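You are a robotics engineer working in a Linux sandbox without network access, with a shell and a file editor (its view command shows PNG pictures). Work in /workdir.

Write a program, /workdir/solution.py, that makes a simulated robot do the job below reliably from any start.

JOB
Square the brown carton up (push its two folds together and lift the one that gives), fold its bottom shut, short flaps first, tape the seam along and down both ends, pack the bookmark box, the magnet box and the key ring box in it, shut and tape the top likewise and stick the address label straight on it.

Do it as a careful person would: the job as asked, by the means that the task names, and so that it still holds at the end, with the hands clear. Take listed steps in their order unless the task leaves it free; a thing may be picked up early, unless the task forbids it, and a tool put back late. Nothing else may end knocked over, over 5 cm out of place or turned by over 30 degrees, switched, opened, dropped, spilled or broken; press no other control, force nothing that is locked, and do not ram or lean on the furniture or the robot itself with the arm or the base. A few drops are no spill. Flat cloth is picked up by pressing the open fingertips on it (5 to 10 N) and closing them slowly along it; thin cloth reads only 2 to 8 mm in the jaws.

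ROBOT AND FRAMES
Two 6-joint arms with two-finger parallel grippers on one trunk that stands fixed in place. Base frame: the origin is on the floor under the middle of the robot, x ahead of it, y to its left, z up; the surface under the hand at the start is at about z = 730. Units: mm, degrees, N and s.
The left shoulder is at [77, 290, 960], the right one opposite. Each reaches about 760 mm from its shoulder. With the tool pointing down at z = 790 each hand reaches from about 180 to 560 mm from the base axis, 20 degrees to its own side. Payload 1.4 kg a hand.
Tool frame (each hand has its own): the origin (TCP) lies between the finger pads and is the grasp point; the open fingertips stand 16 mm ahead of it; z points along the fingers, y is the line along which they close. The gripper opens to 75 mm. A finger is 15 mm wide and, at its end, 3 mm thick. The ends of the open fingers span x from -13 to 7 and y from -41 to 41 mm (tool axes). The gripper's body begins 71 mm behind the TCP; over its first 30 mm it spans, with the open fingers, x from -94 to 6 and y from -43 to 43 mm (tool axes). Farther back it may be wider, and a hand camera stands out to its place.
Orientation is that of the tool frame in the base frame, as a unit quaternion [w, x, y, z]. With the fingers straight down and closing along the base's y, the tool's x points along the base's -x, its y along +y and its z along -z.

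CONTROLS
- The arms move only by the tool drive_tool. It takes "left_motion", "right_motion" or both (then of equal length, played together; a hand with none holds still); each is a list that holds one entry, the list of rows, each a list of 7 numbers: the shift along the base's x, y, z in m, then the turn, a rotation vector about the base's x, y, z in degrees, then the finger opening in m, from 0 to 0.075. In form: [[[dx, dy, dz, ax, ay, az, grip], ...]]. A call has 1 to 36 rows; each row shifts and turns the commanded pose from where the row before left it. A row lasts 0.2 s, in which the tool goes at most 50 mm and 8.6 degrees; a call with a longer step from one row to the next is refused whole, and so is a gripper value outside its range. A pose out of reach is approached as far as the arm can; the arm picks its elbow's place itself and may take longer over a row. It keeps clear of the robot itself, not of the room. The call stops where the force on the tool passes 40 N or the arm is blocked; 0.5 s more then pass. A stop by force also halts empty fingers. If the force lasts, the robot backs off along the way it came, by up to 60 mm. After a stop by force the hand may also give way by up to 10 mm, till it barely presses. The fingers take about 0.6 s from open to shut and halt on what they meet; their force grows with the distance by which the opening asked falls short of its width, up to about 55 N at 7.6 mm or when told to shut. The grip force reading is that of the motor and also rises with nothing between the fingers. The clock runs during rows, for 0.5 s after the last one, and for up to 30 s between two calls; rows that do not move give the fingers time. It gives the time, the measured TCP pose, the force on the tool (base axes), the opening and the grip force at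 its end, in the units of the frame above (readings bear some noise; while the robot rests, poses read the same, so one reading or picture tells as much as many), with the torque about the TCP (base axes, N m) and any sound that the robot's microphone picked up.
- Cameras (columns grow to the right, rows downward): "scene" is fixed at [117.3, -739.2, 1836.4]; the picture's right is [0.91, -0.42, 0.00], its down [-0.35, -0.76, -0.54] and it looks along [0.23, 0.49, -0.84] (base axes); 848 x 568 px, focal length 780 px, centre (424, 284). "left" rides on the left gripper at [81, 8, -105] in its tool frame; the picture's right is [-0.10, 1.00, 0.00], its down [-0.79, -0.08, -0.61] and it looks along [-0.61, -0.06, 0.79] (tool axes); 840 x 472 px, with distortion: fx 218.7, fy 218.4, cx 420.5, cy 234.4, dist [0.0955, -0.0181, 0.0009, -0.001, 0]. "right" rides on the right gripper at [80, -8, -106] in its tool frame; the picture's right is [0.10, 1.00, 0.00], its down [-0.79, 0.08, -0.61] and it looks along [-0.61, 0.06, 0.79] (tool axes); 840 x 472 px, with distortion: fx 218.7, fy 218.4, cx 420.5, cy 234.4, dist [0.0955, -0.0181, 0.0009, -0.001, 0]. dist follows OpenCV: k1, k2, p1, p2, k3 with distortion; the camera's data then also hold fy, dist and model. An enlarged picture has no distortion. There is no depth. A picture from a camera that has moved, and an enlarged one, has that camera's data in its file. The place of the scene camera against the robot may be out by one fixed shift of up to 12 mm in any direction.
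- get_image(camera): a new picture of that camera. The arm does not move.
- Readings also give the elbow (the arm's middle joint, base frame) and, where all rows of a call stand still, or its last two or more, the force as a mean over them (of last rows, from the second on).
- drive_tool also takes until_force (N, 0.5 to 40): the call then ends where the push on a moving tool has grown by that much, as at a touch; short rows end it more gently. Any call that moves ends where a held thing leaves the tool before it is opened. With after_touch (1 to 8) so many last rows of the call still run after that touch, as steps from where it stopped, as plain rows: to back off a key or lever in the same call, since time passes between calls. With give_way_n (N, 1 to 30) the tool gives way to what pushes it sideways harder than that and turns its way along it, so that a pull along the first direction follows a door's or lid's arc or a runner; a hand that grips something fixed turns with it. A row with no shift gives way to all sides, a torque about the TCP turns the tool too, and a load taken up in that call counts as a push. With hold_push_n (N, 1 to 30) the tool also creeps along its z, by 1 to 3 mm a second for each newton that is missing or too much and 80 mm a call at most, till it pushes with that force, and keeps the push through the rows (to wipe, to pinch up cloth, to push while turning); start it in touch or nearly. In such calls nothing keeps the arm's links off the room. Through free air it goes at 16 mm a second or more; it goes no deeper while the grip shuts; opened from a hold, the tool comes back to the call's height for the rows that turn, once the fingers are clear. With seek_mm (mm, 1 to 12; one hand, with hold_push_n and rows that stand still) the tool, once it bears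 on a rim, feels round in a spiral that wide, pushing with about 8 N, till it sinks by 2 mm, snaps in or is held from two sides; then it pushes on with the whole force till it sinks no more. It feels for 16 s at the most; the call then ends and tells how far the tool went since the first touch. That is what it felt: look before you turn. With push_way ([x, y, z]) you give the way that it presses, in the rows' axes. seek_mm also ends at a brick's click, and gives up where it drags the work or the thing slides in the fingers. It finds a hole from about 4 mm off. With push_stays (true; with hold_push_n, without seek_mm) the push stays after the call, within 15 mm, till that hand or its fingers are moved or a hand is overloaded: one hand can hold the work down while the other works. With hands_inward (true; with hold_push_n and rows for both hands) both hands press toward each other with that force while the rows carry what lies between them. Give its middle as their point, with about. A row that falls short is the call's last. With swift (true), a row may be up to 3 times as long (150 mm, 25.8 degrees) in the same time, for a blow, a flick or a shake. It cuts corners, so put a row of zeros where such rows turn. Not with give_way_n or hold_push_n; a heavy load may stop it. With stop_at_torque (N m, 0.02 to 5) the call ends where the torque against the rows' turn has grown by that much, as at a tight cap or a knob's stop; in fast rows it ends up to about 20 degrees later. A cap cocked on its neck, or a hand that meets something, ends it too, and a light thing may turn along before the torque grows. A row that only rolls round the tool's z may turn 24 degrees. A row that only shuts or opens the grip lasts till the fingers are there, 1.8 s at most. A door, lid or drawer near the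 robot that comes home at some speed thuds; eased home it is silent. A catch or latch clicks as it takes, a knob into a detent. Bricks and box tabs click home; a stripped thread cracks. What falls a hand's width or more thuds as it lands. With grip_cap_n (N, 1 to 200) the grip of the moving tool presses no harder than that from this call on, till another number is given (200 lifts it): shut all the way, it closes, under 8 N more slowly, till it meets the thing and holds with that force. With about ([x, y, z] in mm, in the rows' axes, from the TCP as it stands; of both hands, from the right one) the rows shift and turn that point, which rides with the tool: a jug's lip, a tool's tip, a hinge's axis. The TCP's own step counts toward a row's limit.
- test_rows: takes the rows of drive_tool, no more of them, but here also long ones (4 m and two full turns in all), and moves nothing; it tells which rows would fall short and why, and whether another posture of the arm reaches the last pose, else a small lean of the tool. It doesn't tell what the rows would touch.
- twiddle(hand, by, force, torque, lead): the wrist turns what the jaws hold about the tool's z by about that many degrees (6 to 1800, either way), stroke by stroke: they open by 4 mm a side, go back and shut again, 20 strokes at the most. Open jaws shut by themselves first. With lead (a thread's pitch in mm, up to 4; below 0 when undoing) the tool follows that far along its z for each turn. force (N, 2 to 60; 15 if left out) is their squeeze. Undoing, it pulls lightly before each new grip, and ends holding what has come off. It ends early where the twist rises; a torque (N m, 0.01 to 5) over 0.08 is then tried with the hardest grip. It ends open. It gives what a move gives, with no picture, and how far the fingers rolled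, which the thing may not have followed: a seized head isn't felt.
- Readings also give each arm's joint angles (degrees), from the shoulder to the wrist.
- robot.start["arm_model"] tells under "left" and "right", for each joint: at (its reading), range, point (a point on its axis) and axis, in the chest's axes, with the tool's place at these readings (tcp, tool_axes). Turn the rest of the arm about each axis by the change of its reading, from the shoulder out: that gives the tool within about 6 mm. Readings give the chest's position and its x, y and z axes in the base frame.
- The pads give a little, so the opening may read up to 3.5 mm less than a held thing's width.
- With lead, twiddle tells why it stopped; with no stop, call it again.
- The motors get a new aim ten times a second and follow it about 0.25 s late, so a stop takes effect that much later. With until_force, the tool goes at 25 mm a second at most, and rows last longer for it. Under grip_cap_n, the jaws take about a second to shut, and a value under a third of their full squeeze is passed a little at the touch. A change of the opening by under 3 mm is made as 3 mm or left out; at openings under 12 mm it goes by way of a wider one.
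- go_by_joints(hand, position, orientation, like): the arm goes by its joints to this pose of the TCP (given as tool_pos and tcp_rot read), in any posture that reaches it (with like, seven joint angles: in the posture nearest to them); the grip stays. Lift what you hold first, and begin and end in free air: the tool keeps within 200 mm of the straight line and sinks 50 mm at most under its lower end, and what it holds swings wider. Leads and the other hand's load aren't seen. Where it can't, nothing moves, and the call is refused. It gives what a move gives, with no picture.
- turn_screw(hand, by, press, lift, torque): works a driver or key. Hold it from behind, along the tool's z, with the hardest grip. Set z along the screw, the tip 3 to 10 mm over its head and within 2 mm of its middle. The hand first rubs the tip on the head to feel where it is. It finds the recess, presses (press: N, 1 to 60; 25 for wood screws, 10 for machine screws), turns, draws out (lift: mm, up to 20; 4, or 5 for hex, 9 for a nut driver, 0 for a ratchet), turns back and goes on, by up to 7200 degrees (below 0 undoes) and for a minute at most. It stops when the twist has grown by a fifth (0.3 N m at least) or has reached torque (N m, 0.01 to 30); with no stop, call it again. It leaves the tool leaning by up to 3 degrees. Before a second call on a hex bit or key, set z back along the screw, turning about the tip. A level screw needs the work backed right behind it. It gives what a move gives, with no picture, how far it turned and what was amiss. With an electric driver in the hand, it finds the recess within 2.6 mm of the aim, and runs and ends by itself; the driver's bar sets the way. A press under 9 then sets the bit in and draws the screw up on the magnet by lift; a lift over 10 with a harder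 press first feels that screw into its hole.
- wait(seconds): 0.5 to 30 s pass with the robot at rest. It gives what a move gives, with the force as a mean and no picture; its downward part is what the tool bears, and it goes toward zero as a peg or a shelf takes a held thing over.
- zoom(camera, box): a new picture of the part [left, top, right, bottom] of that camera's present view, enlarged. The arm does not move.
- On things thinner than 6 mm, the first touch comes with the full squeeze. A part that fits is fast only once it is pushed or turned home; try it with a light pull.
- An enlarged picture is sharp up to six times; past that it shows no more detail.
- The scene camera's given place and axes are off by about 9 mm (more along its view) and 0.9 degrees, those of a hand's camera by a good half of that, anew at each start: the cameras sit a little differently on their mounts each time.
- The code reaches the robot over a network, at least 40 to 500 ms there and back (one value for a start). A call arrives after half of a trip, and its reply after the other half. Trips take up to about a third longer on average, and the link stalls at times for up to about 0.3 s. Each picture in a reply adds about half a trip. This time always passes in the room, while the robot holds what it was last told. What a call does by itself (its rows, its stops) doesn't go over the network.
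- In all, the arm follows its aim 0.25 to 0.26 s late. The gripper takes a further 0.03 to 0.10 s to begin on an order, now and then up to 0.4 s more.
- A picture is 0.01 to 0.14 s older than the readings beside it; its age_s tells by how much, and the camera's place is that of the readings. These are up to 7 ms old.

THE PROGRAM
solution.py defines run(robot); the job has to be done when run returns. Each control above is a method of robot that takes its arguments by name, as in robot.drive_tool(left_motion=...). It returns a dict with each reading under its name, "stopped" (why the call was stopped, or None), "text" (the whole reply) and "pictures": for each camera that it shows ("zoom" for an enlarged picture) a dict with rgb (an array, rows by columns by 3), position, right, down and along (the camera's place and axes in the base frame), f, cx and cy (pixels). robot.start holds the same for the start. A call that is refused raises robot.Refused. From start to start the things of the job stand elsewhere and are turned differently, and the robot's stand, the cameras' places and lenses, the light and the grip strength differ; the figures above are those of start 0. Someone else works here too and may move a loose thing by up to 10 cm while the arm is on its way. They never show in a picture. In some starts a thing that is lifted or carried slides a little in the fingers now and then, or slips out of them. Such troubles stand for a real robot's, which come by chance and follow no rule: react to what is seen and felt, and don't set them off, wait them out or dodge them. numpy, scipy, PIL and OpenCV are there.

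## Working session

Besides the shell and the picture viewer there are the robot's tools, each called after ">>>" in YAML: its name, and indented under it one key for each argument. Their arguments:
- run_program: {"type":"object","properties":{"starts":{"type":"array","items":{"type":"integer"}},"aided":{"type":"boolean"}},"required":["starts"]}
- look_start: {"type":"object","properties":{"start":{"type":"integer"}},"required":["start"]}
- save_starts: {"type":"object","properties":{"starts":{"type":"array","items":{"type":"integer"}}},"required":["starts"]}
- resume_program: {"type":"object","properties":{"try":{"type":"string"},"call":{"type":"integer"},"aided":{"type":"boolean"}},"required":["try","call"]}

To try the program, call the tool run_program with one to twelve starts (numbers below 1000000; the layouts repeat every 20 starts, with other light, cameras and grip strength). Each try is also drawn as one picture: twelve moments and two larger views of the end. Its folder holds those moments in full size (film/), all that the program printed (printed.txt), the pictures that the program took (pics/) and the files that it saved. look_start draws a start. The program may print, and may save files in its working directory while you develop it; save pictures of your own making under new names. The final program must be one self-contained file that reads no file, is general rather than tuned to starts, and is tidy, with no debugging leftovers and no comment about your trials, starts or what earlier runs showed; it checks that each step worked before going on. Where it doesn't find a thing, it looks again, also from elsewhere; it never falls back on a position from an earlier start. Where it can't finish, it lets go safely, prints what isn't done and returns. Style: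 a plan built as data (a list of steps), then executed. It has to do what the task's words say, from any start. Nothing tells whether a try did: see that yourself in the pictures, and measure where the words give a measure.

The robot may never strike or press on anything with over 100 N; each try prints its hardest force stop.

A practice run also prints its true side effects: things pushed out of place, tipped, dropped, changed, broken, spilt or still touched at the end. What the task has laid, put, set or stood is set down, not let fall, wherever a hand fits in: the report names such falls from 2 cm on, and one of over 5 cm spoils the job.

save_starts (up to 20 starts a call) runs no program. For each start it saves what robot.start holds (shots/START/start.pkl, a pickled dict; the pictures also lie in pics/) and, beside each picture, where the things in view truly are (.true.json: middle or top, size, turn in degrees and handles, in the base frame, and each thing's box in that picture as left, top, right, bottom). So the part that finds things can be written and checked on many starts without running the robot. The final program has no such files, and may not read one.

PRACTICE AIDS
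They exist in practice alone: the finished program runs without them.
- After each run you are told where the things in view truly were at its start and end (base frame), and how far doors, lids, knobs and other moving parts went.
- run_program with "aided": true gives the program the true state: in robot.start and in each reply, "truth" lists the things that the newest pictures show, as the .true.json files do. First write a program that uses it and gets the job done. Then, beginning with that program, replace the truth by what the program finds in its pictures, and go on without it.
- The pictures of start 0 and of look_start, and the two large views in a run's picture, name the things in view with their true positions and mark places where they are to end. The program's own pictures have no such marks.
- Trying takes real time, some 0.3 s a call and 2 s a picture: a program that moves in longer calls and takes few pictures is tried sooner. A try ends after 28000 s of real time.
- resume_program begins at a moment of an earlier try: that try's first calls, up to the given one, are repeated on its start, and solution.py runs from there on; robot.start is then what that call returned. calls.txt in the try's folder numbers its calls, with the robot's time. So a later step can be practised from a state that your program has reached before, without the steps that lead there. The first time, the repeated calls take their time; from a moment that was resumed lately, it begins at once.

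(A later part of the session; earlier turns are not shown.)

```bash
cd /workdir; dev/L 230; python3 dev/mont.py - pics 4 .5 -8:
```

```text
#1 start t=177 L[382.5 -11.9 933.3] F[-1.3  0.3  6.5] g54 R[ 412.4 -125.4  933.9] F[-0.4  1.2  6.4] g0 in[388, -79, 906] y-87 w89 b:90,90,90,90 t:-0,0,-1,3
#2 level t=179 L[388.9  -4.9 929.1] F[ 0.3 -2.6  5.8] g34 in[387, -79, 906] y-87 w89 b:90,90,90,90 t:-0,0,-1,3
#3 lean t=181 L[385.6  -2.8 923.8] F[-0.5  1.7 20.2] g34 in[386, -78, 906] y-87 w89 b:90,90,90,90 t:-0,0,-0,3
#4 R off t=182 R[ 404.  -129.1  995.8] F[-0.8 -0.2 -0.9] g0 in[386, -78, 906] y-87 w89 b:90,90,90,90 t:-0,0,-0,3
#6 x t=187 L[385.7  -2.9 923.8] F[-1.3  0.9 21.6] g34 R[ 160.8 -542.  1014. ] F[ 1.  -0.3  0.3] g0 in[386, -78, 906] y-87 w89 b:90,90,90,90 t:-0,0,-0,3
/workdir/runs/041_start7 4 (1696, 284)
```

View /workdir/w/a.png

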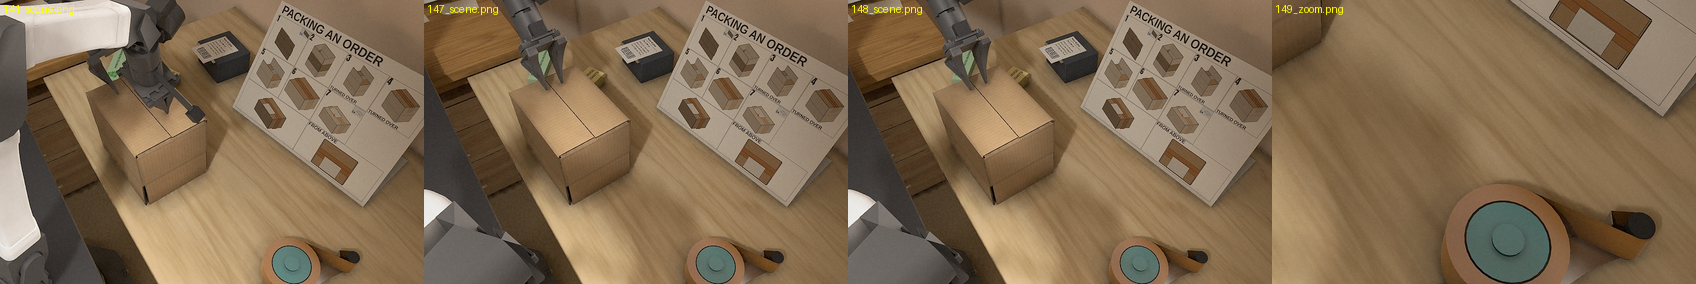

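```bash
cd /workdir/dev; python3 - <<'EOF'
s=open('c8.py').read()
s=s.replace("""    t=[t for n,t in b.truth.items() if 'gun' in n][0]; return t""","""    b.look('right'); t=[t for n,t in b.truth.items() if 'gun' in n]
    return {k:t[0].get(k) for k in('centre','yaw','tilt','handles')} if t else dict(centre=[439,-498,759],yaw=3)""")
s=s.replace("b.zoom_at(V(439,-498,759),250); t=gun(b)","travel(b,right=(V(400,-510,900),tool(0),60)); t=gun(b)").replace("b.zoom_at(c,250); ","").replace("b.look('right'); b.go(at(120","print(gun(b)); b.go(at(120")
open('c8.py','w').write(s)
EOF
cat > t21.py <<'EOF'
def run(robot):
    b=Bot(robot); b.g['left']=34; b.look(); b.show('start'); c,Q=upright(b)
    shift(b,'left',[0,0,1.5],tag='less')
    take_gun(b)
    travel(b,right=gunpose(c,Q,-200,20,5),tag='up'); b.go(dict(right=gunpose(c,Q,-155,-40,5)),tag='beside'); b.look(); b.zoom_at(c+[0,-110,80],250); print(gun(b)); b.look('left')
EOF
./mk c1.py c3.py c4.py c5.py c6.py c7.py c8.py t21.py; ./dry 041_start7 -1; tail -3 ../runs/041_start7/calls.txt
```

```text
dry ok
110 186.8 s get_image
111 187.1 s get_image
112 187.3 s zoom
```

>>> resume_program:
  try: "041_start7"
  call: 111
  aided: true

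```text
start 7: the program ran to its end; ended at 220 s after 26 calls; force stops 0; side effects: order carton back bottom is still touched; order carton front bottom is still touched; order gun is still touched; picture: runs/042_start7/film.png
truly, at the start (base frame, mm): brown carton middle [443.0, -89.0, 732.0], turned -87.0 degrees; bookmark box middle [459.0, 279.0, 742.0], turned 51.0 degrees; brown carton inside top [399.0, -92.0, 813.0], turned -87.0 degrees; magnet box middle [523.0, 127.0, 746.0], turned 24.0 degrees; key ring box middle [373.0, 126.0, 744.0], turned -145.0 degrees; address label middle [695.0, 114.0, 805.0], turned -94.0 degrees; brown carton left bottom flap middle [354.0, -64.0, 738.0], turned to 0.0 degrees (shut 90.0, open 0.0); brown carton front bottom flap middle [352.0, -94.0, 732.0], turned to 0.0 degrees (shut 90.0, open 0.0); brown carton left wall middle [441.0, -59.0, 738.0], turned to 2.0 degrees (shut 90.0, open 0.0); brown carton back bottom flap middle [361.0, -254.0, 741.0], turned to 0.0 degrees (shut 90.0, open 0.0); brown carton right bottom flap middle [367.0, -284.0, 735.0], turned to -0.0 degrees (shut 90.0, open 0.0); brown carton back wall middle [452.0, -249.0, 741.0], turned to 178.0 degrees (shut 90.0, open 0.0); brown carton left top flap middle [529.0, -54.0, 738.0], turned to 0.0 degrees (shut 90.0, open 0.0); brown carton front top flap middle [534.0, -84.0, 732.0], turned to 0.0 degrees (shut 90.0, open 0.0); brown carton right wall middle [454.0, -279.0, 735.0], turned to 2.0 degrees (shut 90.0, open 0.0); chipboard gift tag middle [170.0, 690.0, 761.0], turned 6.0 degrees
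truly, at the end (base frame, mm): brown carton middle [305.0, -83.0, 861.0], turned -87.0 degrees; bookmark box middle [459.0, 279.0, 742.0], turned 51.0 degrees; brown carton inside top [386.0, -78.0, 906.0], turned -87.0 degrees; address label middle [695.0, 114.0, 805.0], turned -94.0 degrees; brown carton left bottom flap middle [382.0, -9.0, 908.0], turned to 90.0 degrees (shut 90.0, open 0.0); teal tape gun middle [383.0, -274.0, 1004.0], turned -131.0 degrees; brown carton left wall middle [380.0, 32.0, 861.0], turned to 88.8 degrees (shut 90.0, open 0.0); brown carton back bottom flap middle [428.0, -79.0, 912.0], turned to 90.0 degrees (shut 90.0, open 0.0); brown carton front bottom flap middle [345.0, -81.0, 912.0], turned to 90.3 degrees (shut 90.0, open 0.0); brown carton back wall middle [468.0, -77.0, 861.0], turned to 91.2 degrees (shut 90.0, open 0.0); brown carton right bottom flap middle [391.0, -151.0, 908.0], turned to 90.0 degrees (shut 90.0, open 0.0); brown carton left top flap middle [380.0, 32.0, 774.0], turned to -0.0 degrees (shut 90.0, open 0.0); brown carton right wall middle [393.0, -191.0, 861.0], turned to 88.8 degrees (shut 90.0, open 0.0); brown carton front top flap middle [304.0, -83.0, 770.0], turned to -0.3 degrees (shut 90.0, open 0.0); brown carton right top flap middle [393.0, -191.0, 774.0], turned to 0.4 degrees (shut 90.0, open 0.0); label feeder middle [720.0, 112.0, 767.0], turned -94.0 degrees
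truly, parts that move: brown carton left bottom flap turns from 90 (shut) to 0 (open) degrees: 0 at the start, 0 to 90 on the way, 90 at the end; brown carton front bottom flap turns from 90 (shut) to 0 (open) degrees: 0 at the start, 0 to 90.3 on the way, 90.3 at the end; brown carton left wall turns from 90 (shut) to 0 (open) degrees: 2 at the start, 2 to 89 on the way, 88.8 at the end; brown carton back bottom flap turns from 90 (shut) to 0 (open) degrees: 0 at the start, 0 to 90.3 on the way, 90 at the end; brown carton right bottom flap turns from 90 (shut) to 0 (open) degrees: -0 at the start, -0 to 90 on the way, 90 at the end; brown carton back wall turns from 90 (shut) to 0 (open) degrees: 178 at the start, 91 to 178 on the way, 91.2 at the end; brown carton left top flap turns from 90 (shut) to 0 (open) degrees: 0 at the start, 0 to 0 on the way, -0 at the end; brown carton front top flap turns from 90 (shut) to 0 (open) degrees: 0 at the start, -1.2 to 0 on the way, -0.3 at the end
```

```bash
cd /workdir; dev/L 200; python3 dev/mont.py - pics 4 .5 -8:
```

```text
#1 start t=187 L[385.7  -2.9 923.7] F[-2.3  1.3 21.2] g34 R[ 160.7 -542.  1014. ] F[ 0.1 -1.5  0.4] g0 in[386, -78, 906] y-87 w89 b:90,90,90,90 t:-0,0,-0,?
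#2 less t=188 L[386.4  -3.2 925. ] F[ 0.5  0.7 19.8] g34 in[386, -78, 906] y-87 w89 b:90,90,90,90 t:-0,0,-0,?
{'centre': [439, -498, 759], 'yaw': 3, 'tilt': 0, 'handles': [[346, -520, 759]]}
#6 at handle t=194 R[ 380.8 -520.6  760.2] F[-1.3  1.4 -0.3] g60 in[386, -78, 906] y-87 w89 b:90,90,90,90 t:-0,0,-0,2
#7 grip t=195 R[ 379.9 -521.   760.7] F[ 1.  -0.7  3.8] g22 in[386, -78, 906] y-87 w89 b:90,90,90,90 t:-0,0,-0,2
#8 lift t=196 R[ 377.2 -519.6  770.3] F[ 1.3 -1.7 -5.5] g22 in[386, -78, 906] y-87 w89 b:90,90,90,90 t:-0,0,-0,2
{'centre': [437, -490, 767], 'yaw': 3, 'tilt': 1, 'handles': [[345, -513, 768]]}
#10 turned t=199 R[ 408.2 -555.4  761.5] F[-0.8  1.4  3.5] g22 in[386, -78, 906] y-87 w89 b:90,90,90,90 t:-0,0,-0,2
{'centre': [439, -491, 759], 'yaw': 45, 'tilt': 0, 'handles': [[386, -570, 759]]}
#15 at handle t=208 R[ 421.2 -533.1  763.2] F[-1.9  0.7  3.5] g60 in[386, -78, 906] y-87 w89 b:90,90,90,90 t:-0,0,-0,2
#16 grip t=210 R[ 423.4 -535.6  763.2] F[-1.5 -2.4  6. ] g22 in[386, -78, 906] y-87 w89 b:90,90,90,90 t:-0,0,-0,2
{'centre': [437, -488, 760], 'yaw': 46, 'tilt': 1, 'handles': [[384, -568, 759]]}
#18 lift t=212 R[ 418.1 -537.1  872. ] F[ 0.9 -1.7 -5.3] g22 in[386, -78, 906] y-87 w89 b:90,90,90,90 t:-0,0,-0,2
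{'centre': [431, -490, 865], 'yaw': 46, 'tilt': 3, 'handles': [[379, -569, 868]]}
#21 up t=218 R[ 389.5 -295.4 1103.4] F[-0.5  0.2 -4.4] g22 in[386, -78, 906] y-87 w89 b:90,90,90,90 t:-0,0,-0,2
#22 beside t=219 R[ 384.5 -252.4 1045. ] F[ 0.  0. -3.] g22 in[386, -78, 906] y-87 w89 b:90,90,90,90 t:-0,0,-0,2
{'centre': [383, -274, 1004], 'yaw': -131, 'tilt': 83, 'handles': [[392, -245, 1095]]}
/workdir/runs/042_start7 8 (1696, 568)
```

View /workdir/w/a.png

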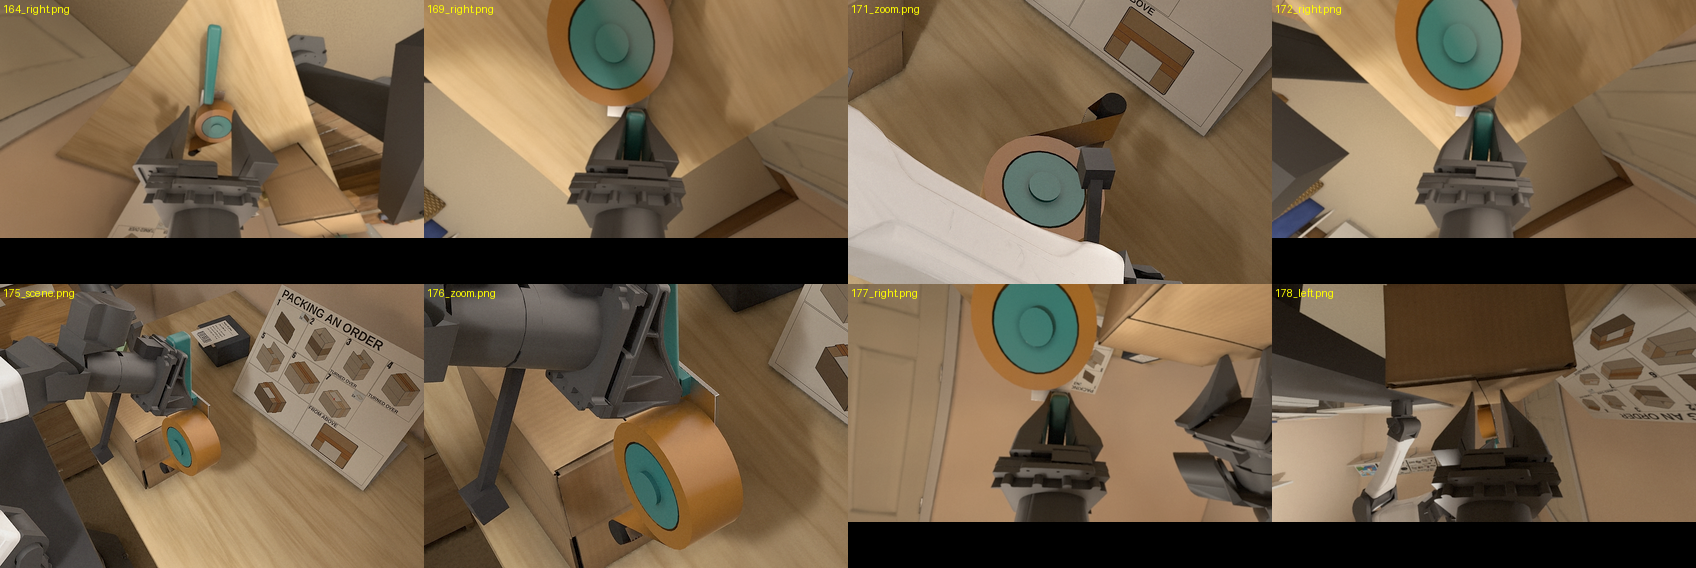

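```bash
cd /workdir/dev; cat >> c8.py <<'EOF'
def gunframe(b):
    t=gun(b); p,R=b.pose('right'); Rg=R@GR.T
    if DRY: return p+Rg@(ROLLER-GP),Rg
    a=unit(Rg@[-94,-17,0]); m=unit(V(*t['handles'][0])-t['centre']); Rg=rv(np.degrees(np.cross(a,m)))@Rg
    return V(*t['centre'])+Rg@ROLLER,Rg
def where(b,tag,pic=True):
    b.look(); c,Q=upright(b); o,Rg=gunframe(b); print('   ',tag,'roller w,u,dz',Q.T@(o-c)-[0,0,52.7],'rot',rotvec(Q.T@Rg@(Rz(-90)@N0).T),'c',c)
    if pic: b.zoom_at(o,200)
class Gun:
    def __init__(s,b,c,Q): s.b,s.c,s.Q=b,c,Q; s.dp=V(0,0,0); s.dR=np.eye(3)
    def want(s,u,dz,psi,w=0): return s.c+s.Q@[w,u,52.7+dz],s.Q@Rz(-90)@N0@Rz(psi)
    def at(s,*a):
        o,R=s.want(*a); R=s.dR@R; return dict(right=(o+s.dp+R@(GP-ROLLER),R@GR,0))
    def trim(s,*a):
        s.b.go(s.at(*a)); o,Rg=gunframe(s.b); o0,R0=s.want(*a); s.dp+=o0-o; s.dR=R0@Rg.T@s.dR; print('trim',s.dp,rotvec(s.dR))
EOF
cat > t22.py <<'EOF'
def run(robot):
    b=Bot(robot); b.g['left']=34; b.look(); b.show('start'); c,Q=upright(b); G=Gun(b,c,Q)
    G.trim(-155,-40,5); G.trim(-155,-40,5); b.go(G.at(-135,-40,5)); where(b,'near')
    for u in(-125,-118,-111): b.go(G.at(u,-40,5),v=4,tag=f'u{u}'); where(b,'wall',u==-111)
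    for dz in(-25,-10,5): b.go(G.at(-111,dz,5),v=6,tag=f'dz{dz}'); where(b,'up',dz==5)
    b.go(G.at(-100,10,8),G.at(-85,8,12),v=6,tag='over'); where(b,'over')
    for u in(-50,-15,15): b.go(G.at(u,8,12),v=8,tag=f'u{u}'); where(b,'top',u==15)
EOF
./mk c1.py c3.py c4.py c5.py c6.py c7.py c8.py t22.py; ./dry 042_start7 -1; tail -1 ../runs/042_start7/calls.txt
```

```text
dry ok
137 219.8 s get_image
```

>>> resume_program:
  try: "042_start7"
  call: 137
  aided: true

```text
start 7: the program ran to its end; ended at 246 s after 48 calls; force stops 0; side effects: order carton back bottom is still touched; order carton front bottom is still touched; order gun is still touched; picture: runs/043_start7/film.png
truly, at the start (base frame, mm): brown carton middle [443.0, -89.0, 732.0], turned -87.0 degrees; bookmark box middle [459.0, 279.0, 742.0], turned 51.0 degrees; brown carton inside top [399.0, -92.0, 813.0], turned -87.0 degrees; magnet box middle [523.0, 127.0, 746.0], turned 24.0 degrees; key ring box middle [373.0, 126.0, 744.0], turned -145.0 degrees; address label middle [695.0, 114.0, 805.0], turned -94.0 degrees; brown carton left bottom flap middle [354.0, -64.0, 738.0], turned to 0.0 degrees (shut 90.0, open 0.0); brown carton front bottom flap middle [352.0, -94.0, 732.0], turned to 0.0 degrees (shut 90.0, open 0.0); brown carton left wall middle [441.0, -59.0, 738.0], turned to 2.0 degrees (shut 90.0, open 0.0); brown carton back bottom flap middle [361.0, -254.0, 741.0], turned to 0.0 degrees (shut 90.0, open 0.0); brown carton right bottom flap middle [367.0, -284.0, 735.0], turned to -0.0 degrees (shut 90.0, open 0.0); brown carton back wall middle [452.0, -249.0, 741.0], turned to 178.0 degrees (shut 90.0, open 0.0); brown carton left top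 flap middle [529.0, -54.0, 738.0], turned to 0.0 degrees (shut 90.0, open 0.0); brown carton front top flap middle [534.0, -84.0, 732.0], turned to 0.0 degrees (shut 90.0, open 0.0); brown carton right wall middle [454.0, -279.0, 735.0], turned to 2.0 degrees (shut 90.0, open 0.0); chipboard gift tag middle [170.0, 690.0, 761.0], turned 6.0 degrees
truly, at the end (base frame, mm): brown carton middle [305.0, -83.0, 861.0], turned -87.0 degrees; bookmark box middle [459.0, 279.0, 742.0], turned 51.0 degrees; brown carton inside top [386.0, -78.0, 906.0], turned -87.0 degrees; magnet box middle [523.0, 127.0, 746.0], turned 24.0 degrees; address label middle [695.0, 114.0, 805.0], turned -94.0 degrees; brown carton left bottom flap middle [382.0, -9.0, 908.0], turned to 90.0 degrees (shut 90.0, open 0.0); teal tape gun middle [396.0, -84.0, 1083.0], turned -72.0 degrees; brown carton left wall middle [380.0, 32.0, 861.0], turned to 88.8 degrees (shut 90.0, open 0.0); brown carton back bottom flap middle [428.0, -79.0, 912.0], turned to 90.0 degrees (shut 90.0, open 0.0); brown carton front bottom flap middle [345.0, -81.0, 912.0], turned to 90.3 degrees (shut 90.0, open 0.0); brown carton back wall middle [468.0, -77.0, 861.0], turned to 91.2 degrees (shut 90.0, open 0.0); brown carton right bottom flap middle [391.0, -151.0, 908.0], turned to 90.0 degrees (shut 90.0, open 0.0); brown carton left top flap middle [380.0, 32.0, 774.0], turned to -0.0 degrees (shut 90.0, open 0.0); brown carton front top flap middle [304.0, -83.0, 770.0], turned to -0.3 degrees (shut 90.0, open 0.0); brown carton right wall middle [393.0, -191.0, 861.0], turned to 88.8 degrees (shut 90.0, open 0.0); brown carton right top flap middle [393.0, -191.0, 774.0], turned to 0.4 degrees (shut 90.0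, open 0.0)
truly, parts that move: brown carton left bottom flap turns from 90 (shut) to 0 (open) degrees: 0 at the start, 0 to 90 on the way, 90 at the end; brown carton front bottom flap turns from 90 (shut) to 0 (open) degrees: 0 at the start, 0 to 90.3 on the way, 90.3 at the end; brown carton left wall turns from 90 (shut) to 0 (open) degrees: 2 at the start, 2 to 88.9 on the way, 88.8 at the end; brown carton back bottom flap turns from 90 (shut) to 0 (open) degrees: 0 at the start, 0 to 90 on the way, 90 at the end; brown carton right bottom flap turns from 90 (shut) to 0 (open) degrees: -0 at the start, -0 to 90 on the way, 90 at the end; brown carton back wall turns from 90 (shut) to 0 (open) degrees: 178 at the start, 91.1 to 178 on the way, 91.2 at the end; brown carton left top flap turns from 90 (shut) to 0 (open) degrees: 0 at the start, 0 to 0 on the way, -0 at the end; brown carton front top flap turns from 90 (shut) to 0 (open) degrees: 0 at the start, -0.3 to 0 on the way, -0.3 at the end
```

```bash
cd /workdir; dev/L 130; cat > dev/Z <<'EOF'
#!/usr/bin/env python3
"""Z [kind] [cols] [scale] [slice] [run]: montage of one kind of picture of the last run"""
import sys,glob,os
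from PIL import Image,ImageDraw
a=sys.argv[1:]+[None]*5
run=sorted(glob.glob('/workdir/runs/*'),key=os.path.getmtime)[-1] if not a[4] else glob.glob(f'/workdir/runs/{a[4]}*')[0]
fs=sorted(f for k in (a[0] or 'zoom').split(',') for f in glob.glob(f'{run}/pics/*{k}.png')); cols=int(a[1] or 3); sc=float(a[2] or .5)
fs.sort(key=lambda f:int(os.path.basename(f).split('_')[0]))
if a[3]: fs=fs[slice(*[int(y) if y else None for y in a[3].split(':')])]
W=int(848*sc); Hh=max(int(Image.open(f).height*W/Image.open(f).width) for f in fs); Hh=min(Hh,int(568*sc))
im=Image.new('RGB',(W*cols,Hh*((len(fs)+cols-1)//cols)))
for i,f in enumerate(fs):
    b=Image.open(f).convert('RGB'); k=min(W/b.width,Hh/b.height); b=b.resize((int(b.width*k),int(b.height*k)),Image.LANCZOS).point(lambda v:255*(v/255)**.8)
    ImageDraw.Draw(b).text((3,3),os.path.basename(f),fill=(255,255,0)); im.paste(b,((i%cols)*W,(i//cols)*Hh))
im.save('/workdir/w/a.png'); print(run,len(fs),im.size)
EOF
chmod +x dev/Z; dev/Z zoom 3 .55
```

```text
#1 start t=220 L[386.5  -3.5 925.2] F[-0.7 -0.6 20.6] g34 R[ 384.4 -252.5 1044.8] F[-0.2  0.5 -3.1] g22 in[386, -78, 906] y-87 w89
trim [6.3 8.  4. ] [ 2.6 -2.5  1.2]
trim [6.8 8.4 5.6] [ 2.6 -2.7  1.2]
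    near roller w,u,dz [   0.  -135.3  -39.6] rot [-5.  -0.3  0.1] c [386.5 -79.5 861. ]
#11 u-125 t=226 R[ 392.8 -223.1 1062.1] F[ 0.  -0.4 -4.1] g22 in[386, -78, 906] y-87 w89 b:90,90,90,90 t:-0,0,-0,?
    wall roller w,u,dz [  -1.2 -128.7  -41. ] rot [-5.5  0.4  0.2] c [386.5 -79.5 861. ]
#14 u-118 t=227 R[ 392.3 -218.3 1062.4] F[-1.  -1.  -4.9] g22 in[386, -78, 906] y-87 w89 b:90,90,90,90 t:-0,0,-0,?
    wall roller w,u,dz [   0.6 -126.7  -40.4] rot [-6.3 -0.2  0.1] c [386.5 -79.5 861. ]
#17 u-111 t=229 R[ 392.8 -213.4 1061.4] F[-0.4 -1.3 -4.9] g22 in[386, -78, 906] y-87 w89 b:90,90,90,90 t:-0,0,-0,?
    wall roller w,u,dz [   0.1 -125.6  -41.1] rot [-7.4  0.3 -0.6] c [386.5 -79.5 861. ]
#22 dz-25 t=231 R[ 393.3 -213.4 1077.2] F[-0.5 -0.8 -4.4] g22 in[386, -78, 906] y-87 w89 b:90,90,90,90 t:-0,0,-0,?
    up roller w,u,dz [   2.5 -125.7  -25.1] rot [-7.5 -0.3 -0.5] c [386.5 -79.5 861. ]
#25 dz-10 t=233 R[ 393.  -213.7 1092.5] F[-0.6 -1.8 -4.3] g22 in[386, -78, 906] y-87 w89 b:90,90,90,90 t:-0,0,-0,?
    up roller w,u,dz [   2.6 -125.7  -10.1] rot [-7.5 -0.3 -0.6] c [386.5 -79.5 861. ]
#28 dz5 t=235 R[ 394.4 -209.8 1109.3] F[-0.6 -0.5 -5.2] g22 in[386, -78, 906] y-87 w89 b:90,90,90,90 t:-0,0,-0,?
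    up roller w,u,dz [   5.1 -117.9    7.6] rot [-6.3 -0.9 -0.2] c [386.5 -79.5 861. ]
#33 over t=238 R[ 391.4 -158.9 1116. ] F[-0.6 -1.3 -5.4] g22 in[386, -78, 906] y-87 w89 b:90,90,90,90 t:-0,0,-0,2
    over roller w,u,dz [  9.6 -89.4  15.4] rot [-13.5  -2.2   0.6] c [386.5 -79.5 861. ]
#38 u-50 t=241 R[ 390.8 -122.8 1118.6] F[-0.8 -0.6 -5.3] g22 in[386, -78, 906] y-87 w89 b:90,90,90,90 t:-0,0,-0,2
    top roller w,u,dz [ 14.  -53.6  18.5] rot [-13.5  -2.8   0.9] c [386.5 -79.5 861. ]
#41 u-15 t=243 R[ 389.4  -87.9 1117.7] F[-0.4 -1.9 -5.6] g22 in[386, -78, 906] y-87 w89 b:90,90,90,90 t:-0,0,-0,2
    top roller w,u,dz [ 16.3 -21.1  17.4] rot [-14.1  -3.3   1. ] c [386.5 -79.5 861. ]
#44 u15 t=245 R[ 387.7  -57.4 1119.2] F[-0.4 -1.5 -6.3] g22 in[386, -78, 906] y-87 w89 b:90,90,90,90 t:-0,0,-0,2
    top roller w,u,dz [18.3  9.2 19.4] rot [-14.4  -3.8   1.4] c [386.5 -79.5 861. ]
/workdir/runs/043_start7 5 (1398, 624)
```

View /workdir/w/a.png

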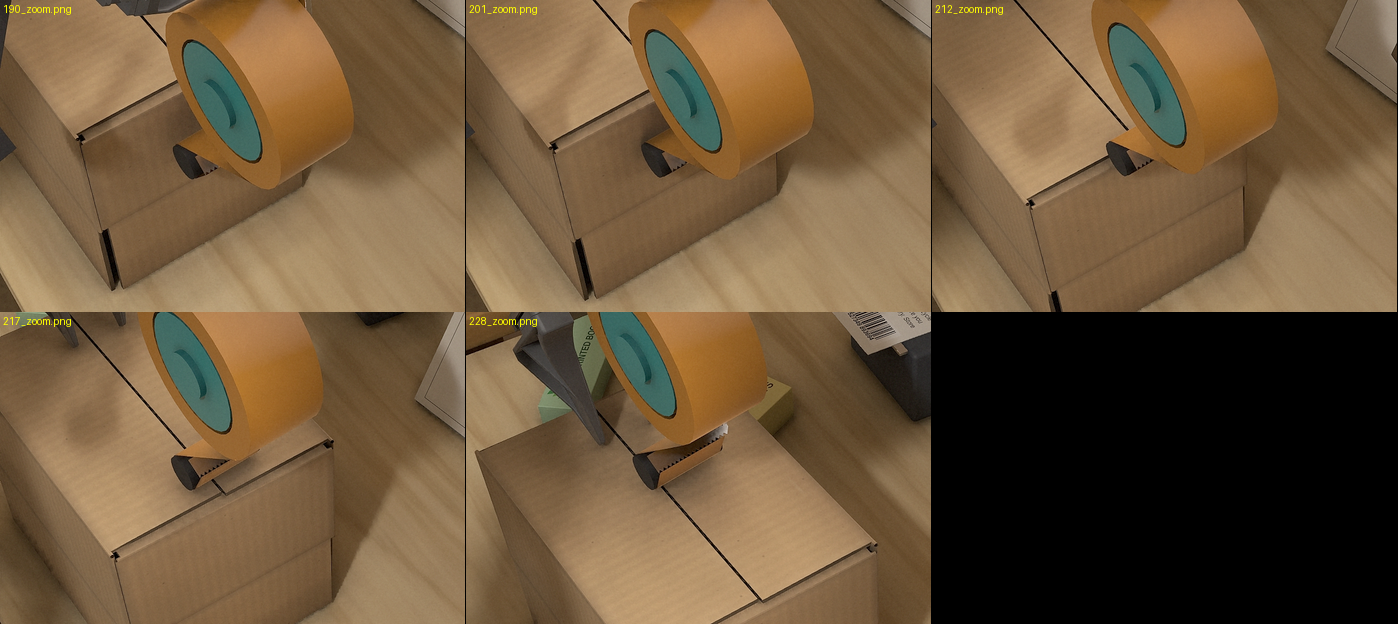

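```bash
cd /workdir/dev; cat > t22.py <<'EOF'
def run(robot):
    b=Bot(robot); b.g['left']=34; b.look(); b.show('start'); c,Q=upright(b); G=Gun(b,c,Q)
    G.trim(-155,-40,2); G.trim(-155,-40,2); b.go(G.at(-135,-40,2))
    for u,ps in((-110,0),(-95,-3),(-80,-6)): b.go(G.at(u,-40,ps),v=5,tag=f'u{u}'); where(b,'wall',u==-80); print(b.r['right_torque'])
    for dz in(-25,-10): b.go(G.at(-80,dz,-6),v=6,tag=f'dz{dz}'); where(b,'up',dz==-10)
    b.go(G.at(-100,3,0),v=6,tag='edge'); where(b,'edge')
    b.go(G.at(-95,0,5),G.at(-80,-8,8),v=6,tag='over'); where(b,'over')
    for u in(-50,-15,15): b.go(G.at(u,-10,8),v=8,tag=f'u{u}'); where(b,'top',u==15)
EOF
./mk c1.py c3.py c4.py c5.py c6.py c7.py c8.py t22.py; ./dry 042_start7 -1
```

```text
dry ok
```

>>> resume_program:
  try: "042_start7"
  call: 137
  aided: true

```text
start 7: the program ran to its end; ended at 245 s after 46 calls; force stops 0; side effects: order carton front bottom is still touched; order gun is still touched; picture: runs/044_start7/film.png
truly, at the start (base frame, mm): brown carton middle [443.0, -89.0, 732.0], turned -87.0 degrees; bookmark box middle [459.0, 279.0, 742.0], turned 51.0 degrees; brown carton inside top [399.0, -92.0, 813.0], turned -87.0 degrees; magnet box middle [523.0, 127.0, 746.0], turned 24.0 degrees; key ring box middle [373.0, 126.0, 744.0], turned -145.0 degrees; address label middle [695.0, 114.0, 805.0], turned -94.0 degrees; brown carton left bottom flap middle [354.0, -64.0, 738.0], turned to 0.0 degrees (shut 90.0, open 0.0); brown carton front bottom flap middle [352.0, -94.0, 732.0], turned to 0.0 degrees (shut 90.0, open 0.0); brown carton left wall middle [441.0, -59.0, 738.0], turned to 2.0 degrees (shut 90.0, open 0.0); brown carton back bottom flap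 middle [361.0, -254.0, 741.0], turned to 0.0 degrees (shut 90.0, open 0.0); brown carton right bottom flap middle [367.0, -284.0, 735.0], turned to -0.0 degrees (shut 90.0, open 0.0); brown carton back wall middle [452.0, -249.0, 741.0], turned to 178.0 degrees (shut 90.0, open 0.0); brown carton left top flap middle [529.0, -54.0, 738.0], turned to 0.0 degrees (shut 90.0, open 0.0); brown carton front top flap middle [534.0, -84.0, 732.0], turned to 0.0 degrees (shut 90.0, open 0.0); brown carton right wall middle [454.0, -279.0, 735.0], turned to 2.0 degrees (shut 90.0, open 0.0); chipboard gift tag middle [170.0, 690.0, 761.0], turned 6.0 degrees
truly, at the end (base frame, mm): brown carton middle [305.0, -83.0, 861.0], turned -87.0 degrees; bookmark box middle [459.0, 279.0, 742.0], turned 51.0 degrees; brown carton inside top [387.0, -78.0, 906.0], turned -87.0 degrees; magnet box middle [523.0, 127.0, 746.0], turned 24.0 degrees; address label middle [695.0, 114.0, 805.0], turned -94.0 degrees; brown carton left bottom flap middle [382.0, -9.0, 908.0], turned to 90.0 degrees (shut 90.0, open 0.0); teal tape gun middle [402.0, -97.0, 1074.0], turned -55.0 degrees; brown carton left wall middle [381.0, 32.0, 861.0], turned to 88.9 degrees (shut 90.0, open 0.0); brown carton back bottom flap middle [428.0, -79.0, 912.0], turned to 90.3 degrees (shut 90.0, open 0.0); brown carton front bottom flap middle [346.0, -80.0, 912.0], turned to 90.3 degrees (shut 90.0, open 0.0); brown carton back wall middle [469.0, -77.0, 861.0], turned to 91.1 degrees (shut 90.0, open 0.0); brown carton right bottom flap middle [391.0, -151.0, 908.0], turned to 90.1 degrees (shut 90.0, open 0.0); brown carton left top flap middle [381.0, 32.0, 774.0], turned to -0.0 degrees (shut 90.0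, open 0.0); brown carton front top flap middle [305.0, -83.0, 770.0], turned to -0.6 degrees (shut 90.0, open 0.0); brown carton right wall middle [393.0, -191.0, 861.0], turned to 88.9 degrees (shut 90.0, open 0.0); brown carton right top flap middle [393.0, -191.0, 774.0], turned to 0.4 degrees (shut 90.0, open 0.0)
truly, parts that move: brown carton left bottom flap turns from 90 (shut) to 0 (open) degrees: 0 at the start, 0 to 90 on the way, 90 at the end; brown carton front bottom flap turns from 90 (shut) to 0 (open) degrees: 0 at the start, 0 to 90.3 on the way, 90.3 at the end; brown carton left wall turns from 90 (shut) to 0 (open) degrees: 2 at the start, 2 to 88.9 on the way, 88.9 at the end; brown carton back bottom flap turns from 90 (shut) to 0 (open) degrees: 0 at the start, 0 to 90.3 on the way, 90.3 at the end; brown carton right bottom flap turns from 90 (shut) to 0 (open) degrees: -0 at the start, -0 to 90.1 on the way, 90.1 at the end; brown carton back wall turns from 90 (shut) to 0 (open) degrees: 178 at the start, 91.1 to 178 on the way, 91.1 at the end; brown carton left top flap turns from 90 (shut) to 0 (open) degrees: 0 at the start, 0 to 0 on the way, -0 at the end; brown carton front top flap turns from 90 (shut) to 0 (open) degrees: 0 at the start, -0.6 to 0 on the way, -0.6 at the end
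```

```bash
cd /workdir; dev/L 100; dev/Z zoom 3 .55
```

```text
#1 start t=220 L[386.6  -3.4 925.2] F[-1.6  0.1 19.6] g34 R[ 384.4 -252.3 1044.9] F[-0.2 -0.6 -3.6] 
trim [8.3 8.7 5.9] [ 2.4 -2.8  1.5]
trim [8.9 8.3 7.2] [ 2.3 -3.5  1.8]
#7 u-110 t=225 R[ 392.9 -228.2 1058.7] F[-0.8 -1.3 -5.9] g22 in[386, -78, 906] y-87 w89 b:90,90,90,9
    wall roller w,u,dz [  -0.2 -125.   -42.8] rot [-2.5  0.1 -0.4] c [386.5 -79.5 861. ]
[-0.06, 0.05, -0.02]
#10 u-95 t=226 R[ 393.3 -229.5 1057.3] F[ 0.4 -2.1 -3.6] g22 in[386, -78, 906] y-87 w89 b:90,90,90,9
    wall roller w,u,dz [   2.6 -127.1  -43.8] rot [-2.5 -0.6 -0.7] c [386.5 -79.5 861. ]
[-0.33, 0.04, -0.02]
  >> u-80 13 heard: rip
#13 u-80 t=228 R[ 394.1 -229.5 1052.4] F[-0.3 -4.  -3.4] g22 in[386, -78, 906] y-87 w89 b:90,90,90,9
    wall roller w,u,dz [   2.2 -125.6  -48.3] rot [-1.9 -0.2 -1.4] c [386.5 -79.5 861. ]
[-0.59, 0.03, -0.03]
  >> dz-25 18 heard: rip
#18 dz-25 t=230 R[ 394.1 -229.5 1064.2] F[ 0.3 -3.7 -6. ] g22 in[386, -78, 906] y-87 w89 b:90,90,90,
    up roller w,u,dz [   0.9 -125.5  -37.3] rot [-1.9  0.4 -1.6] c [386.5 -79.5 861. ]
#21 dz-10 t=232 R[ 394.1 -230.3 1079.8] F[-0.9 -5.  -5.3] g22 in[386, -78, 906] y-87 w89 b:90,90,90,
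    up roller w,u,dz [   2.1 -126.6  -21.3] rot [-1.9 -0.2 -1.4] c [386.5 -79.5 861. ]
  >> edge 26 heard: rip
#26 edge t=234 R[ 394.  -220.1 1105.6] F[ 0.2 -0.9 -3.4] g22 in[386, -78, 906] y-87 w89 b:90,90,90,9
    edge roller w,u,dz [   5.2 -119.1    4.7] rot [-3.3 -1.1 -0.4] c [386.5 -79.5 861. ]
  >> over 31 heard: rip
#31 over t=238 R[ 392.7 -182.3 1105.3] F[-1.2 -3.2 -1.1] g22 in[386, -78, 906] y-87 w89 b:90,90,90,9
    over roller w,u,dz [  11.9 -119.     5.2] rot [-14.8  -2.8  -1.5] c [386.5 -79.5 861. ]
#36 u-50 t=240 R[ 391.2 -164.6 1103.5] F[-0.1 -6.8 -2.5] g22 in[386, -78, 906] y-87 w89 b:90,90,90,9
    top roller w,u,dz [  12.9 -119.2    6.7] rot [-20.2  -3.1  -2.8] c [386.5 -79.5 861. ]
#39 u-15 t=242 R[ 394.6 -107.5 1111.8] F[-1.1 -2.2  0.2] g22 in[387, -78, 906] y-87 w89 b:90,90,90,9
    top roller w,u,dz [ 30.2 -31.5  13.1] rot [-11.1  -6.6  -0.6] c [387.  -79.5 861. ]
  >> u15 42 heard: snap
#42 u15 t=244 R[ 392.6  -72.3 1112. ] F[-0.1 -1.9 -0.2] g22 in[387, -78, 906] y-87 w89 b:90,90,90,90
    top roller w,u,dz [29.5  7.9 12.5] rot [-9.8 -6.2  0.6] c [387.  -79.5 861. ]
/workdir/runs/044_start7 5 (1398, 624)
```

View /workdir/w/a.png

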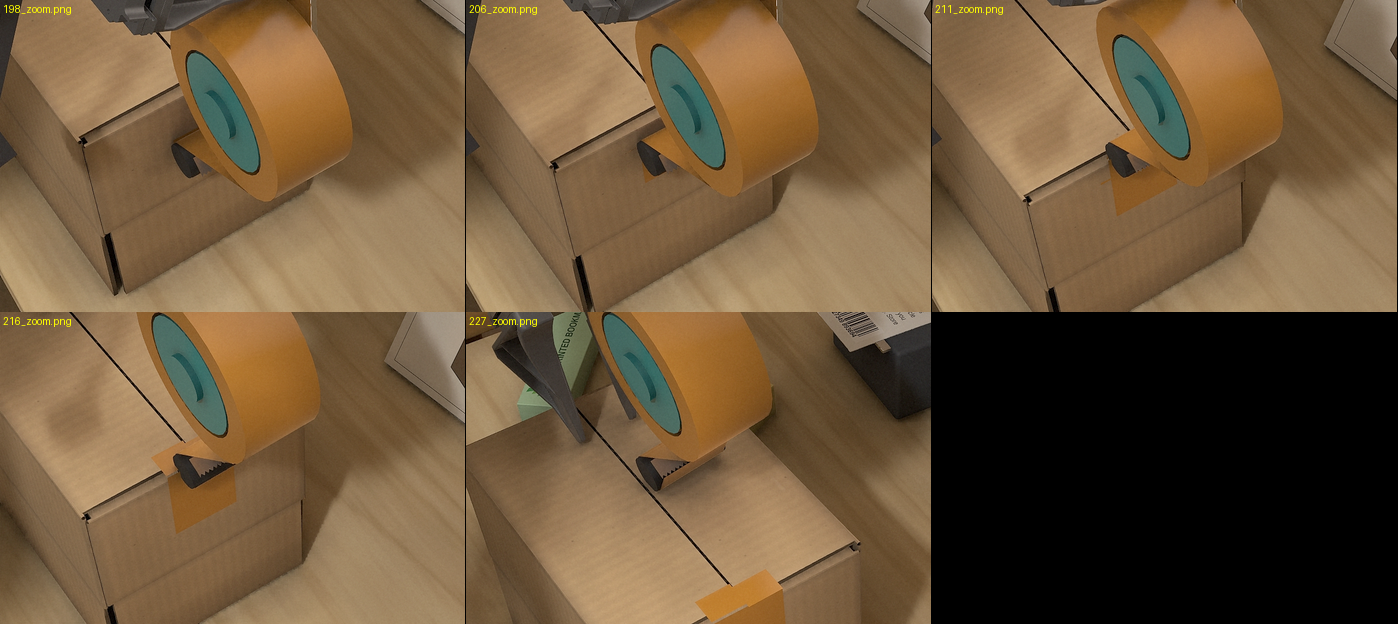

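```bash
cd /workdir; python3 - <<'EOF'
from PIL import Image
a=Image.open('runs/044_start7/pics/216_zoom.png'); b=Image.open('runs/044_start7/pics/227_zoom.png'); print(a.size)
im=Image.new('RGB',(1400,600))
im.paste(a.crop((230,180,510,420)).resize((700,600),Image.LANCZOS),(0,0)); im.paste(b.crop((280,230,680,568)).resize((700,600),Image.LANCZOS),(700,0)); im.save('w/a.png')
EOF
ls runs/044_start7/pics | tail -24 | grep png | tr '\n' ' '; python3 - <<'EOF'
import sys; sys.path.insert(0,'/workdir/dev')
from an import *
R=recs('044'); print(R[-1][0]['text']); print([t['name'] for t in R[-1][0].get('truth',[])])
EOF
```

```text
(848, 568)
213_scene.png 214_right.png 215_scene.png 216_zoom.png 218_scene.png 219_right.png 221_scene.png 222_right.png 224_scene.png 225_right.png 226_scene.png 227_zoom.png time_s: 244.3
left_tool_pos: [386.8, -3.5, 925.2]
left_tcp_rot: [0.271, 0.641, 0.669, -0.26]
left_contact_force: [-0.5, -0.9, 19.4]
left_torque: [-0.13, 0.34, -0.04]
left_finger_gap: 34.5
left_finger_force: 0.0
left_joint angles: [34.2, 20.2, 0.0, 99.2, 30.6, 56.0, -44.1]
left_elbow: [151.9, 237.1, 1208.2]
right_tool_pos: [392.6, -72.3, 1112.0]
right_tcp_rot: [0.585, -0.056, 0.809, -0.019]
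right_contact_force: [-0.1, -1.9, -0.2]
right_torque: [0.05, -0.03, 0.06]
right_finger_gap: 21.8
right_finger_force: 60.2
right_joint angles: [50.3, -9.3, 0.0, 108.8, 17.0, 135.1, 13.7]
right_elbow: [45.1, -318.0, 1221.0]
right joints allow a turn about the tool's z of: [100.0, -130.0]
chest position: [-0.1, -0.0, 959.9]
chest axes: [[1.0, 0.0, 0.0003], [0.0, 1.0, 0.0], [-0.0003, 0.0, 1.0]]
heard: snap
['brown carton', 'bookmark box', 'brown carton inside', 'address label', 'brown carton left bottom flap', 'teal tape gun', 'brown carton left wall', 'brown carton back bottom flap', 'brown carton front bottom flap', 'brown carton back wall', 'brown carton right bottom flap', 'brown carton left top flap', 'brown carton back top flap', 'brown carton front top flap', 'brown carton right wall', 'brown carton right top flap']
```

View /workdir/w/a.png

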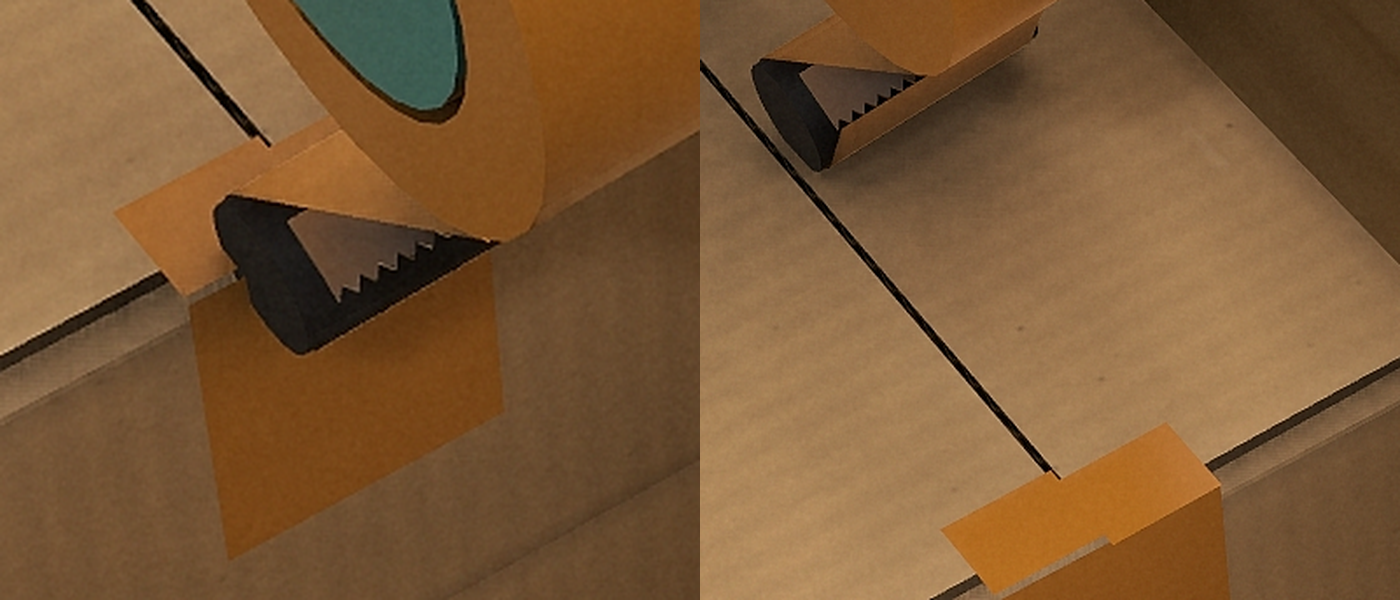

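```bash
cd /workdir/dev; cat > a1.py <<'EOF'
from an import *
exec(open('lib.py').read().replace("_log=open('log.txt','w')","import sys;_log=sys.stdout").replace("_rec=open('rec.pkl','wb')",""))
exec(open('c8.py').read())
import json,re
Q=Rz(3.4); c=V(386.5,-79.5,861+52.7)
for run in sys.argv[1:]:
  d=glob.glob(f'/workdir/runs/{run}*')[0]; log=open(d+'/log.txt').read()
  for r,cmd in recs(run):
    p,R=V(*r['right_tool_pos']),quat2R(r['right_tcp_rot']); pc,Rc=cmd['right']
    f=lambda p,R:Q.T@(p+R@GR.T@(ROLLER-GP)-c)
    g=lambda R:rotvec(Q.T@R@GR.T@(Rz(-90)@N0).T)
    q=np.array(r['right_joint angles'])[[0,1,3,4,5,6]]; qc=ik('right',pc,Rc)[0]
    J=jac('right',q); tau=J[:3].T@r['right_contact_force']/1000+J[3:].T@r['right_torque']
    print('t%.0f'%r['time_s'],'cmd',f(pc,Rc),'read',f(p,R),g(R),'dq',q-qc,'tau',np.round(tau*10)/10)
EOF
python3 a1.py 043 044
```

```text
t221 cmd [  -0.2 -155.   -40. ] read [   0.4 -154.4  -41.8] [-4.8  0.3 -0.6] dq [ 0.1  0.5 -0.1 -0.1  0.5  0.5] tau [ 0.1  1.5  2.1  0.9 -0.2  0.1]
t222 cmd [   6.6 -147.4  -36. ] read [   7.  -149.1  -38.3] [-2.7 -2.2  0.5] dq [ 0.1  0.8 -0.2  0.   0.9  0.1] tau [ 0.1  1.5  2.   0.9 -0.2  0.2]
t223 cmd [   7.1 -127.   -34.4] read [   7.  -127.6  -35.8] [-2.7 -2.7  0.6] dq [ 0.2  0.2  0.1 -0.1  0.6  0.2] tau [-0.1  1.2  1.7  0.7 -0.1  0.1]
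t226 cmd [   7.1 -117.   -34.4] read [   8.1 -118.8  -36.8] [-2.9 -2.7  0.8] dq [-0.1  0.5  0.1 -0.3  0.1 -0.2] tau [-0.1  1.3  1.8  0.8 -0.1  0.1]
t227 cmd [   7.1 -110.   -34.4] read [   8.  -115.8  -36.7] [-3.4 -2.7  0.6] dq [-0.2  0.4  0.1 -0.3  0.6 -0.6] tau [-0.3  1.5  2.4  1.2  0.   0. ]
t229 cmd [   7.1 -103.   -34.4] read [   9.  -114.7  -38.1] [-4.5 -2.7  0. ] dq [-0.   0.7  0.1 -0.3  1.5 -1.3] tau [-0.4  1.5  2.4  1.1  0.2 -0.1]
t231 cmd [   7.1 -103.   -19.4] read [  10.3 -114.7  -22.3] [-4.5 -2.9  0. ] dq [-0.1  0.6  0.2 -0.7  1.5 -1.4] tau [-0.2  1.4  2.1  1.   0.1 -0.1]
t233 cmd [   7.1 -103.    -4.4] read [  10.2 -115.    -7. ] [-4.5 -3.   0. ] dq [-0.   0.5  0.3 -0.6  1.6 -1.4] tau [-0.5  1.2  2.   1.   0.2 -0.1]
t235 cmd [   7.1 -103.    10.6] read [  13.3 -107.1   10.4] [-3.3 -3.5  0.4] dq [ 0.1  0.4  0.3 -1.3  1.  -0.6] tau [-0.1  1.5  2.3  1.1 -0.1  0.1]
t238 cmd [  7.2 -77.   13.6] read [ 14.3 -77.2  15.7] [-9.8 -3.8  1.1] dq [-0.4  0.2  0.2 -1.7 -0.4 -1.2] tau [-0.3  1.5  2.3  1.  -0.1  0.1]
t241 cmd [  7.2 -42.   13.6] read [ 17.6 -40.9  18.5] [-9.8 -4.4  1.4] dq [-0.4  0.3 -0.  -2.5 -0.4 -1.8] tau [-0.1  1.5  2.2  0.9 -0.3  0.2]
t243 cmd [ 7.2 -7.  13.6] read [18.8 -5.7 17.6] [-9.7 -4.6  1.5] dq [-0.5  0.   0.7 -3.4 -0.4 -2.4] tau [-0.5  1.6  2.3  1.  -0.1  0.1]
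t245 cmd [ 7.3 23.  13.6] read [19.1 24.8 19.1] [-9.7 -4.7  1.7] dq [-0.5 -0.1  0.6 -3.6 -0.6 -2.8] tau [-0.4  2.   2.5  1.  -0.2  0.1]
t221 cmd [  -0.2 -155.   -40. ] read [  -0.2 -157.4  -42.8] [-2.2  0.4 -1. ] dq [ 0.2  0.4  0.1 -0.   1.   0.4] tau [ 0.1  1.4  1.9  0.8 -0.1  0.1]
t222 cmd [   8.6 -146.8  -34.1] read [   9.  -148.8  -37.5] [ 0.1 -2.4  0.2] dq [ 0.4  0.7 -0.1 -0.1  1.4  0.6] tau [ 0.2  0.9  1.   0.4 -0.1  0.1]
t223 cmd [   9.2 -127.2  -32.8] read [   8.3 -127.5  -35.9] [ 0.1 -3.1  1.2] dq [ 0.   0.5 -0.2  0.4  0.4  0.4] tau [-0.1  1.   1.4  0.7 -0.   0.1]
t225 cmd [   9.2 -102.2  -32.8] read [   9.1 -114.8  -38.7] [-0.  -3.   0.2] dq [ 0.3  0.7  0.1  0.2  2.4 -1. ] tau [-0.4  1.8  2.9  1.4  0.2 -0.1]
t226 cmd [  9.2 -87.2 -32.8] read [   9.4 -113.6  -39.6] [ 0.8 -2.9 -0.3] dq [ 0.   0.6 -0.3  0.9  3.7 -2.8] tau [-0.7  1.3  1.8  0.9  0.4 -0.4]
t228 cmd [  9.2 -72.2 -32.8] read [   8.9 -112.1  -44.2] [ 1.3 -2.4 -1.1] dq [ 0.2  1.  -0.7  1.7  5.5 -4.5] tau [-1.3  1.2  1.9  1.1  0.9 -0.7]
t230 cmd [  9.2 -72.2 -17.8] read [   9.  -111.9  -32.4] [ 1.4 -2.4 -1.2] dq [ 0.2  1.   0.   1.1  5.5 -4.4] tau [-1.2  2.   2.9  1.4  0.7 -0.7]
t232 cmd [  9.2 -72.2  -2.8] read [   9.4 -112.1  -16.6] [ 1.6 -2.5 -1. ] dq [-0.1  0.7  0.1  1.   5.2 -4.4] tau [-1.5  1.6  2.8  1.5  1.  -0.9]
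t234 cmd [  9.2 -92.2  10.2] read [  13.  -107.7    8.2] [-0.3 -3.7  0.1] dq [ 0.   0.5 -0.1 -0.1  2.5 -1.4] tau [-0.3  1.2  1.6  0.8  0.1 -0.1]
t238 cmd [  9.2 -72.2  -0.8] read [  18.7 -103.9    5.4] [-10.7  -5.1  -0.8] dq [-0.6  0.1 -0.1 -1.1  3.6 -4.3] tau [-0.9  0.3  1.1  0.9  0.6 -0.5]
t240 cmd [  9.3 -42.2  -2.8] read [  17.8 -101.     4.2] [-15.2  -4.9  -2.1] dq [-0.8  0.1  0.1 -0.5  6.4 -7.5] tau [-2.3  0.6  1.9  1.4  1.3 -1. ]
t242 cmd [ 9.3 -7.2 -2.8] read [ 33.4 -15.8  13.4] [-6.6 -7.7 -0.3] dq [-0.7 -0.3  0.4 -5.   2.2 -3.3] tau [-0.5 -0.4  0.2  0.3  0.3 -0.1]
t244 cmd [ 9.3 22.8 -2.8] read [32.5 23.4 13.7] [-5.5 -7.6  0.9] dq [-0.7 -0.2  0.1 -5.2  1.  -3.1] tau [-0.5 -0.2  0.2  0.2  0.2 -0.1]
```

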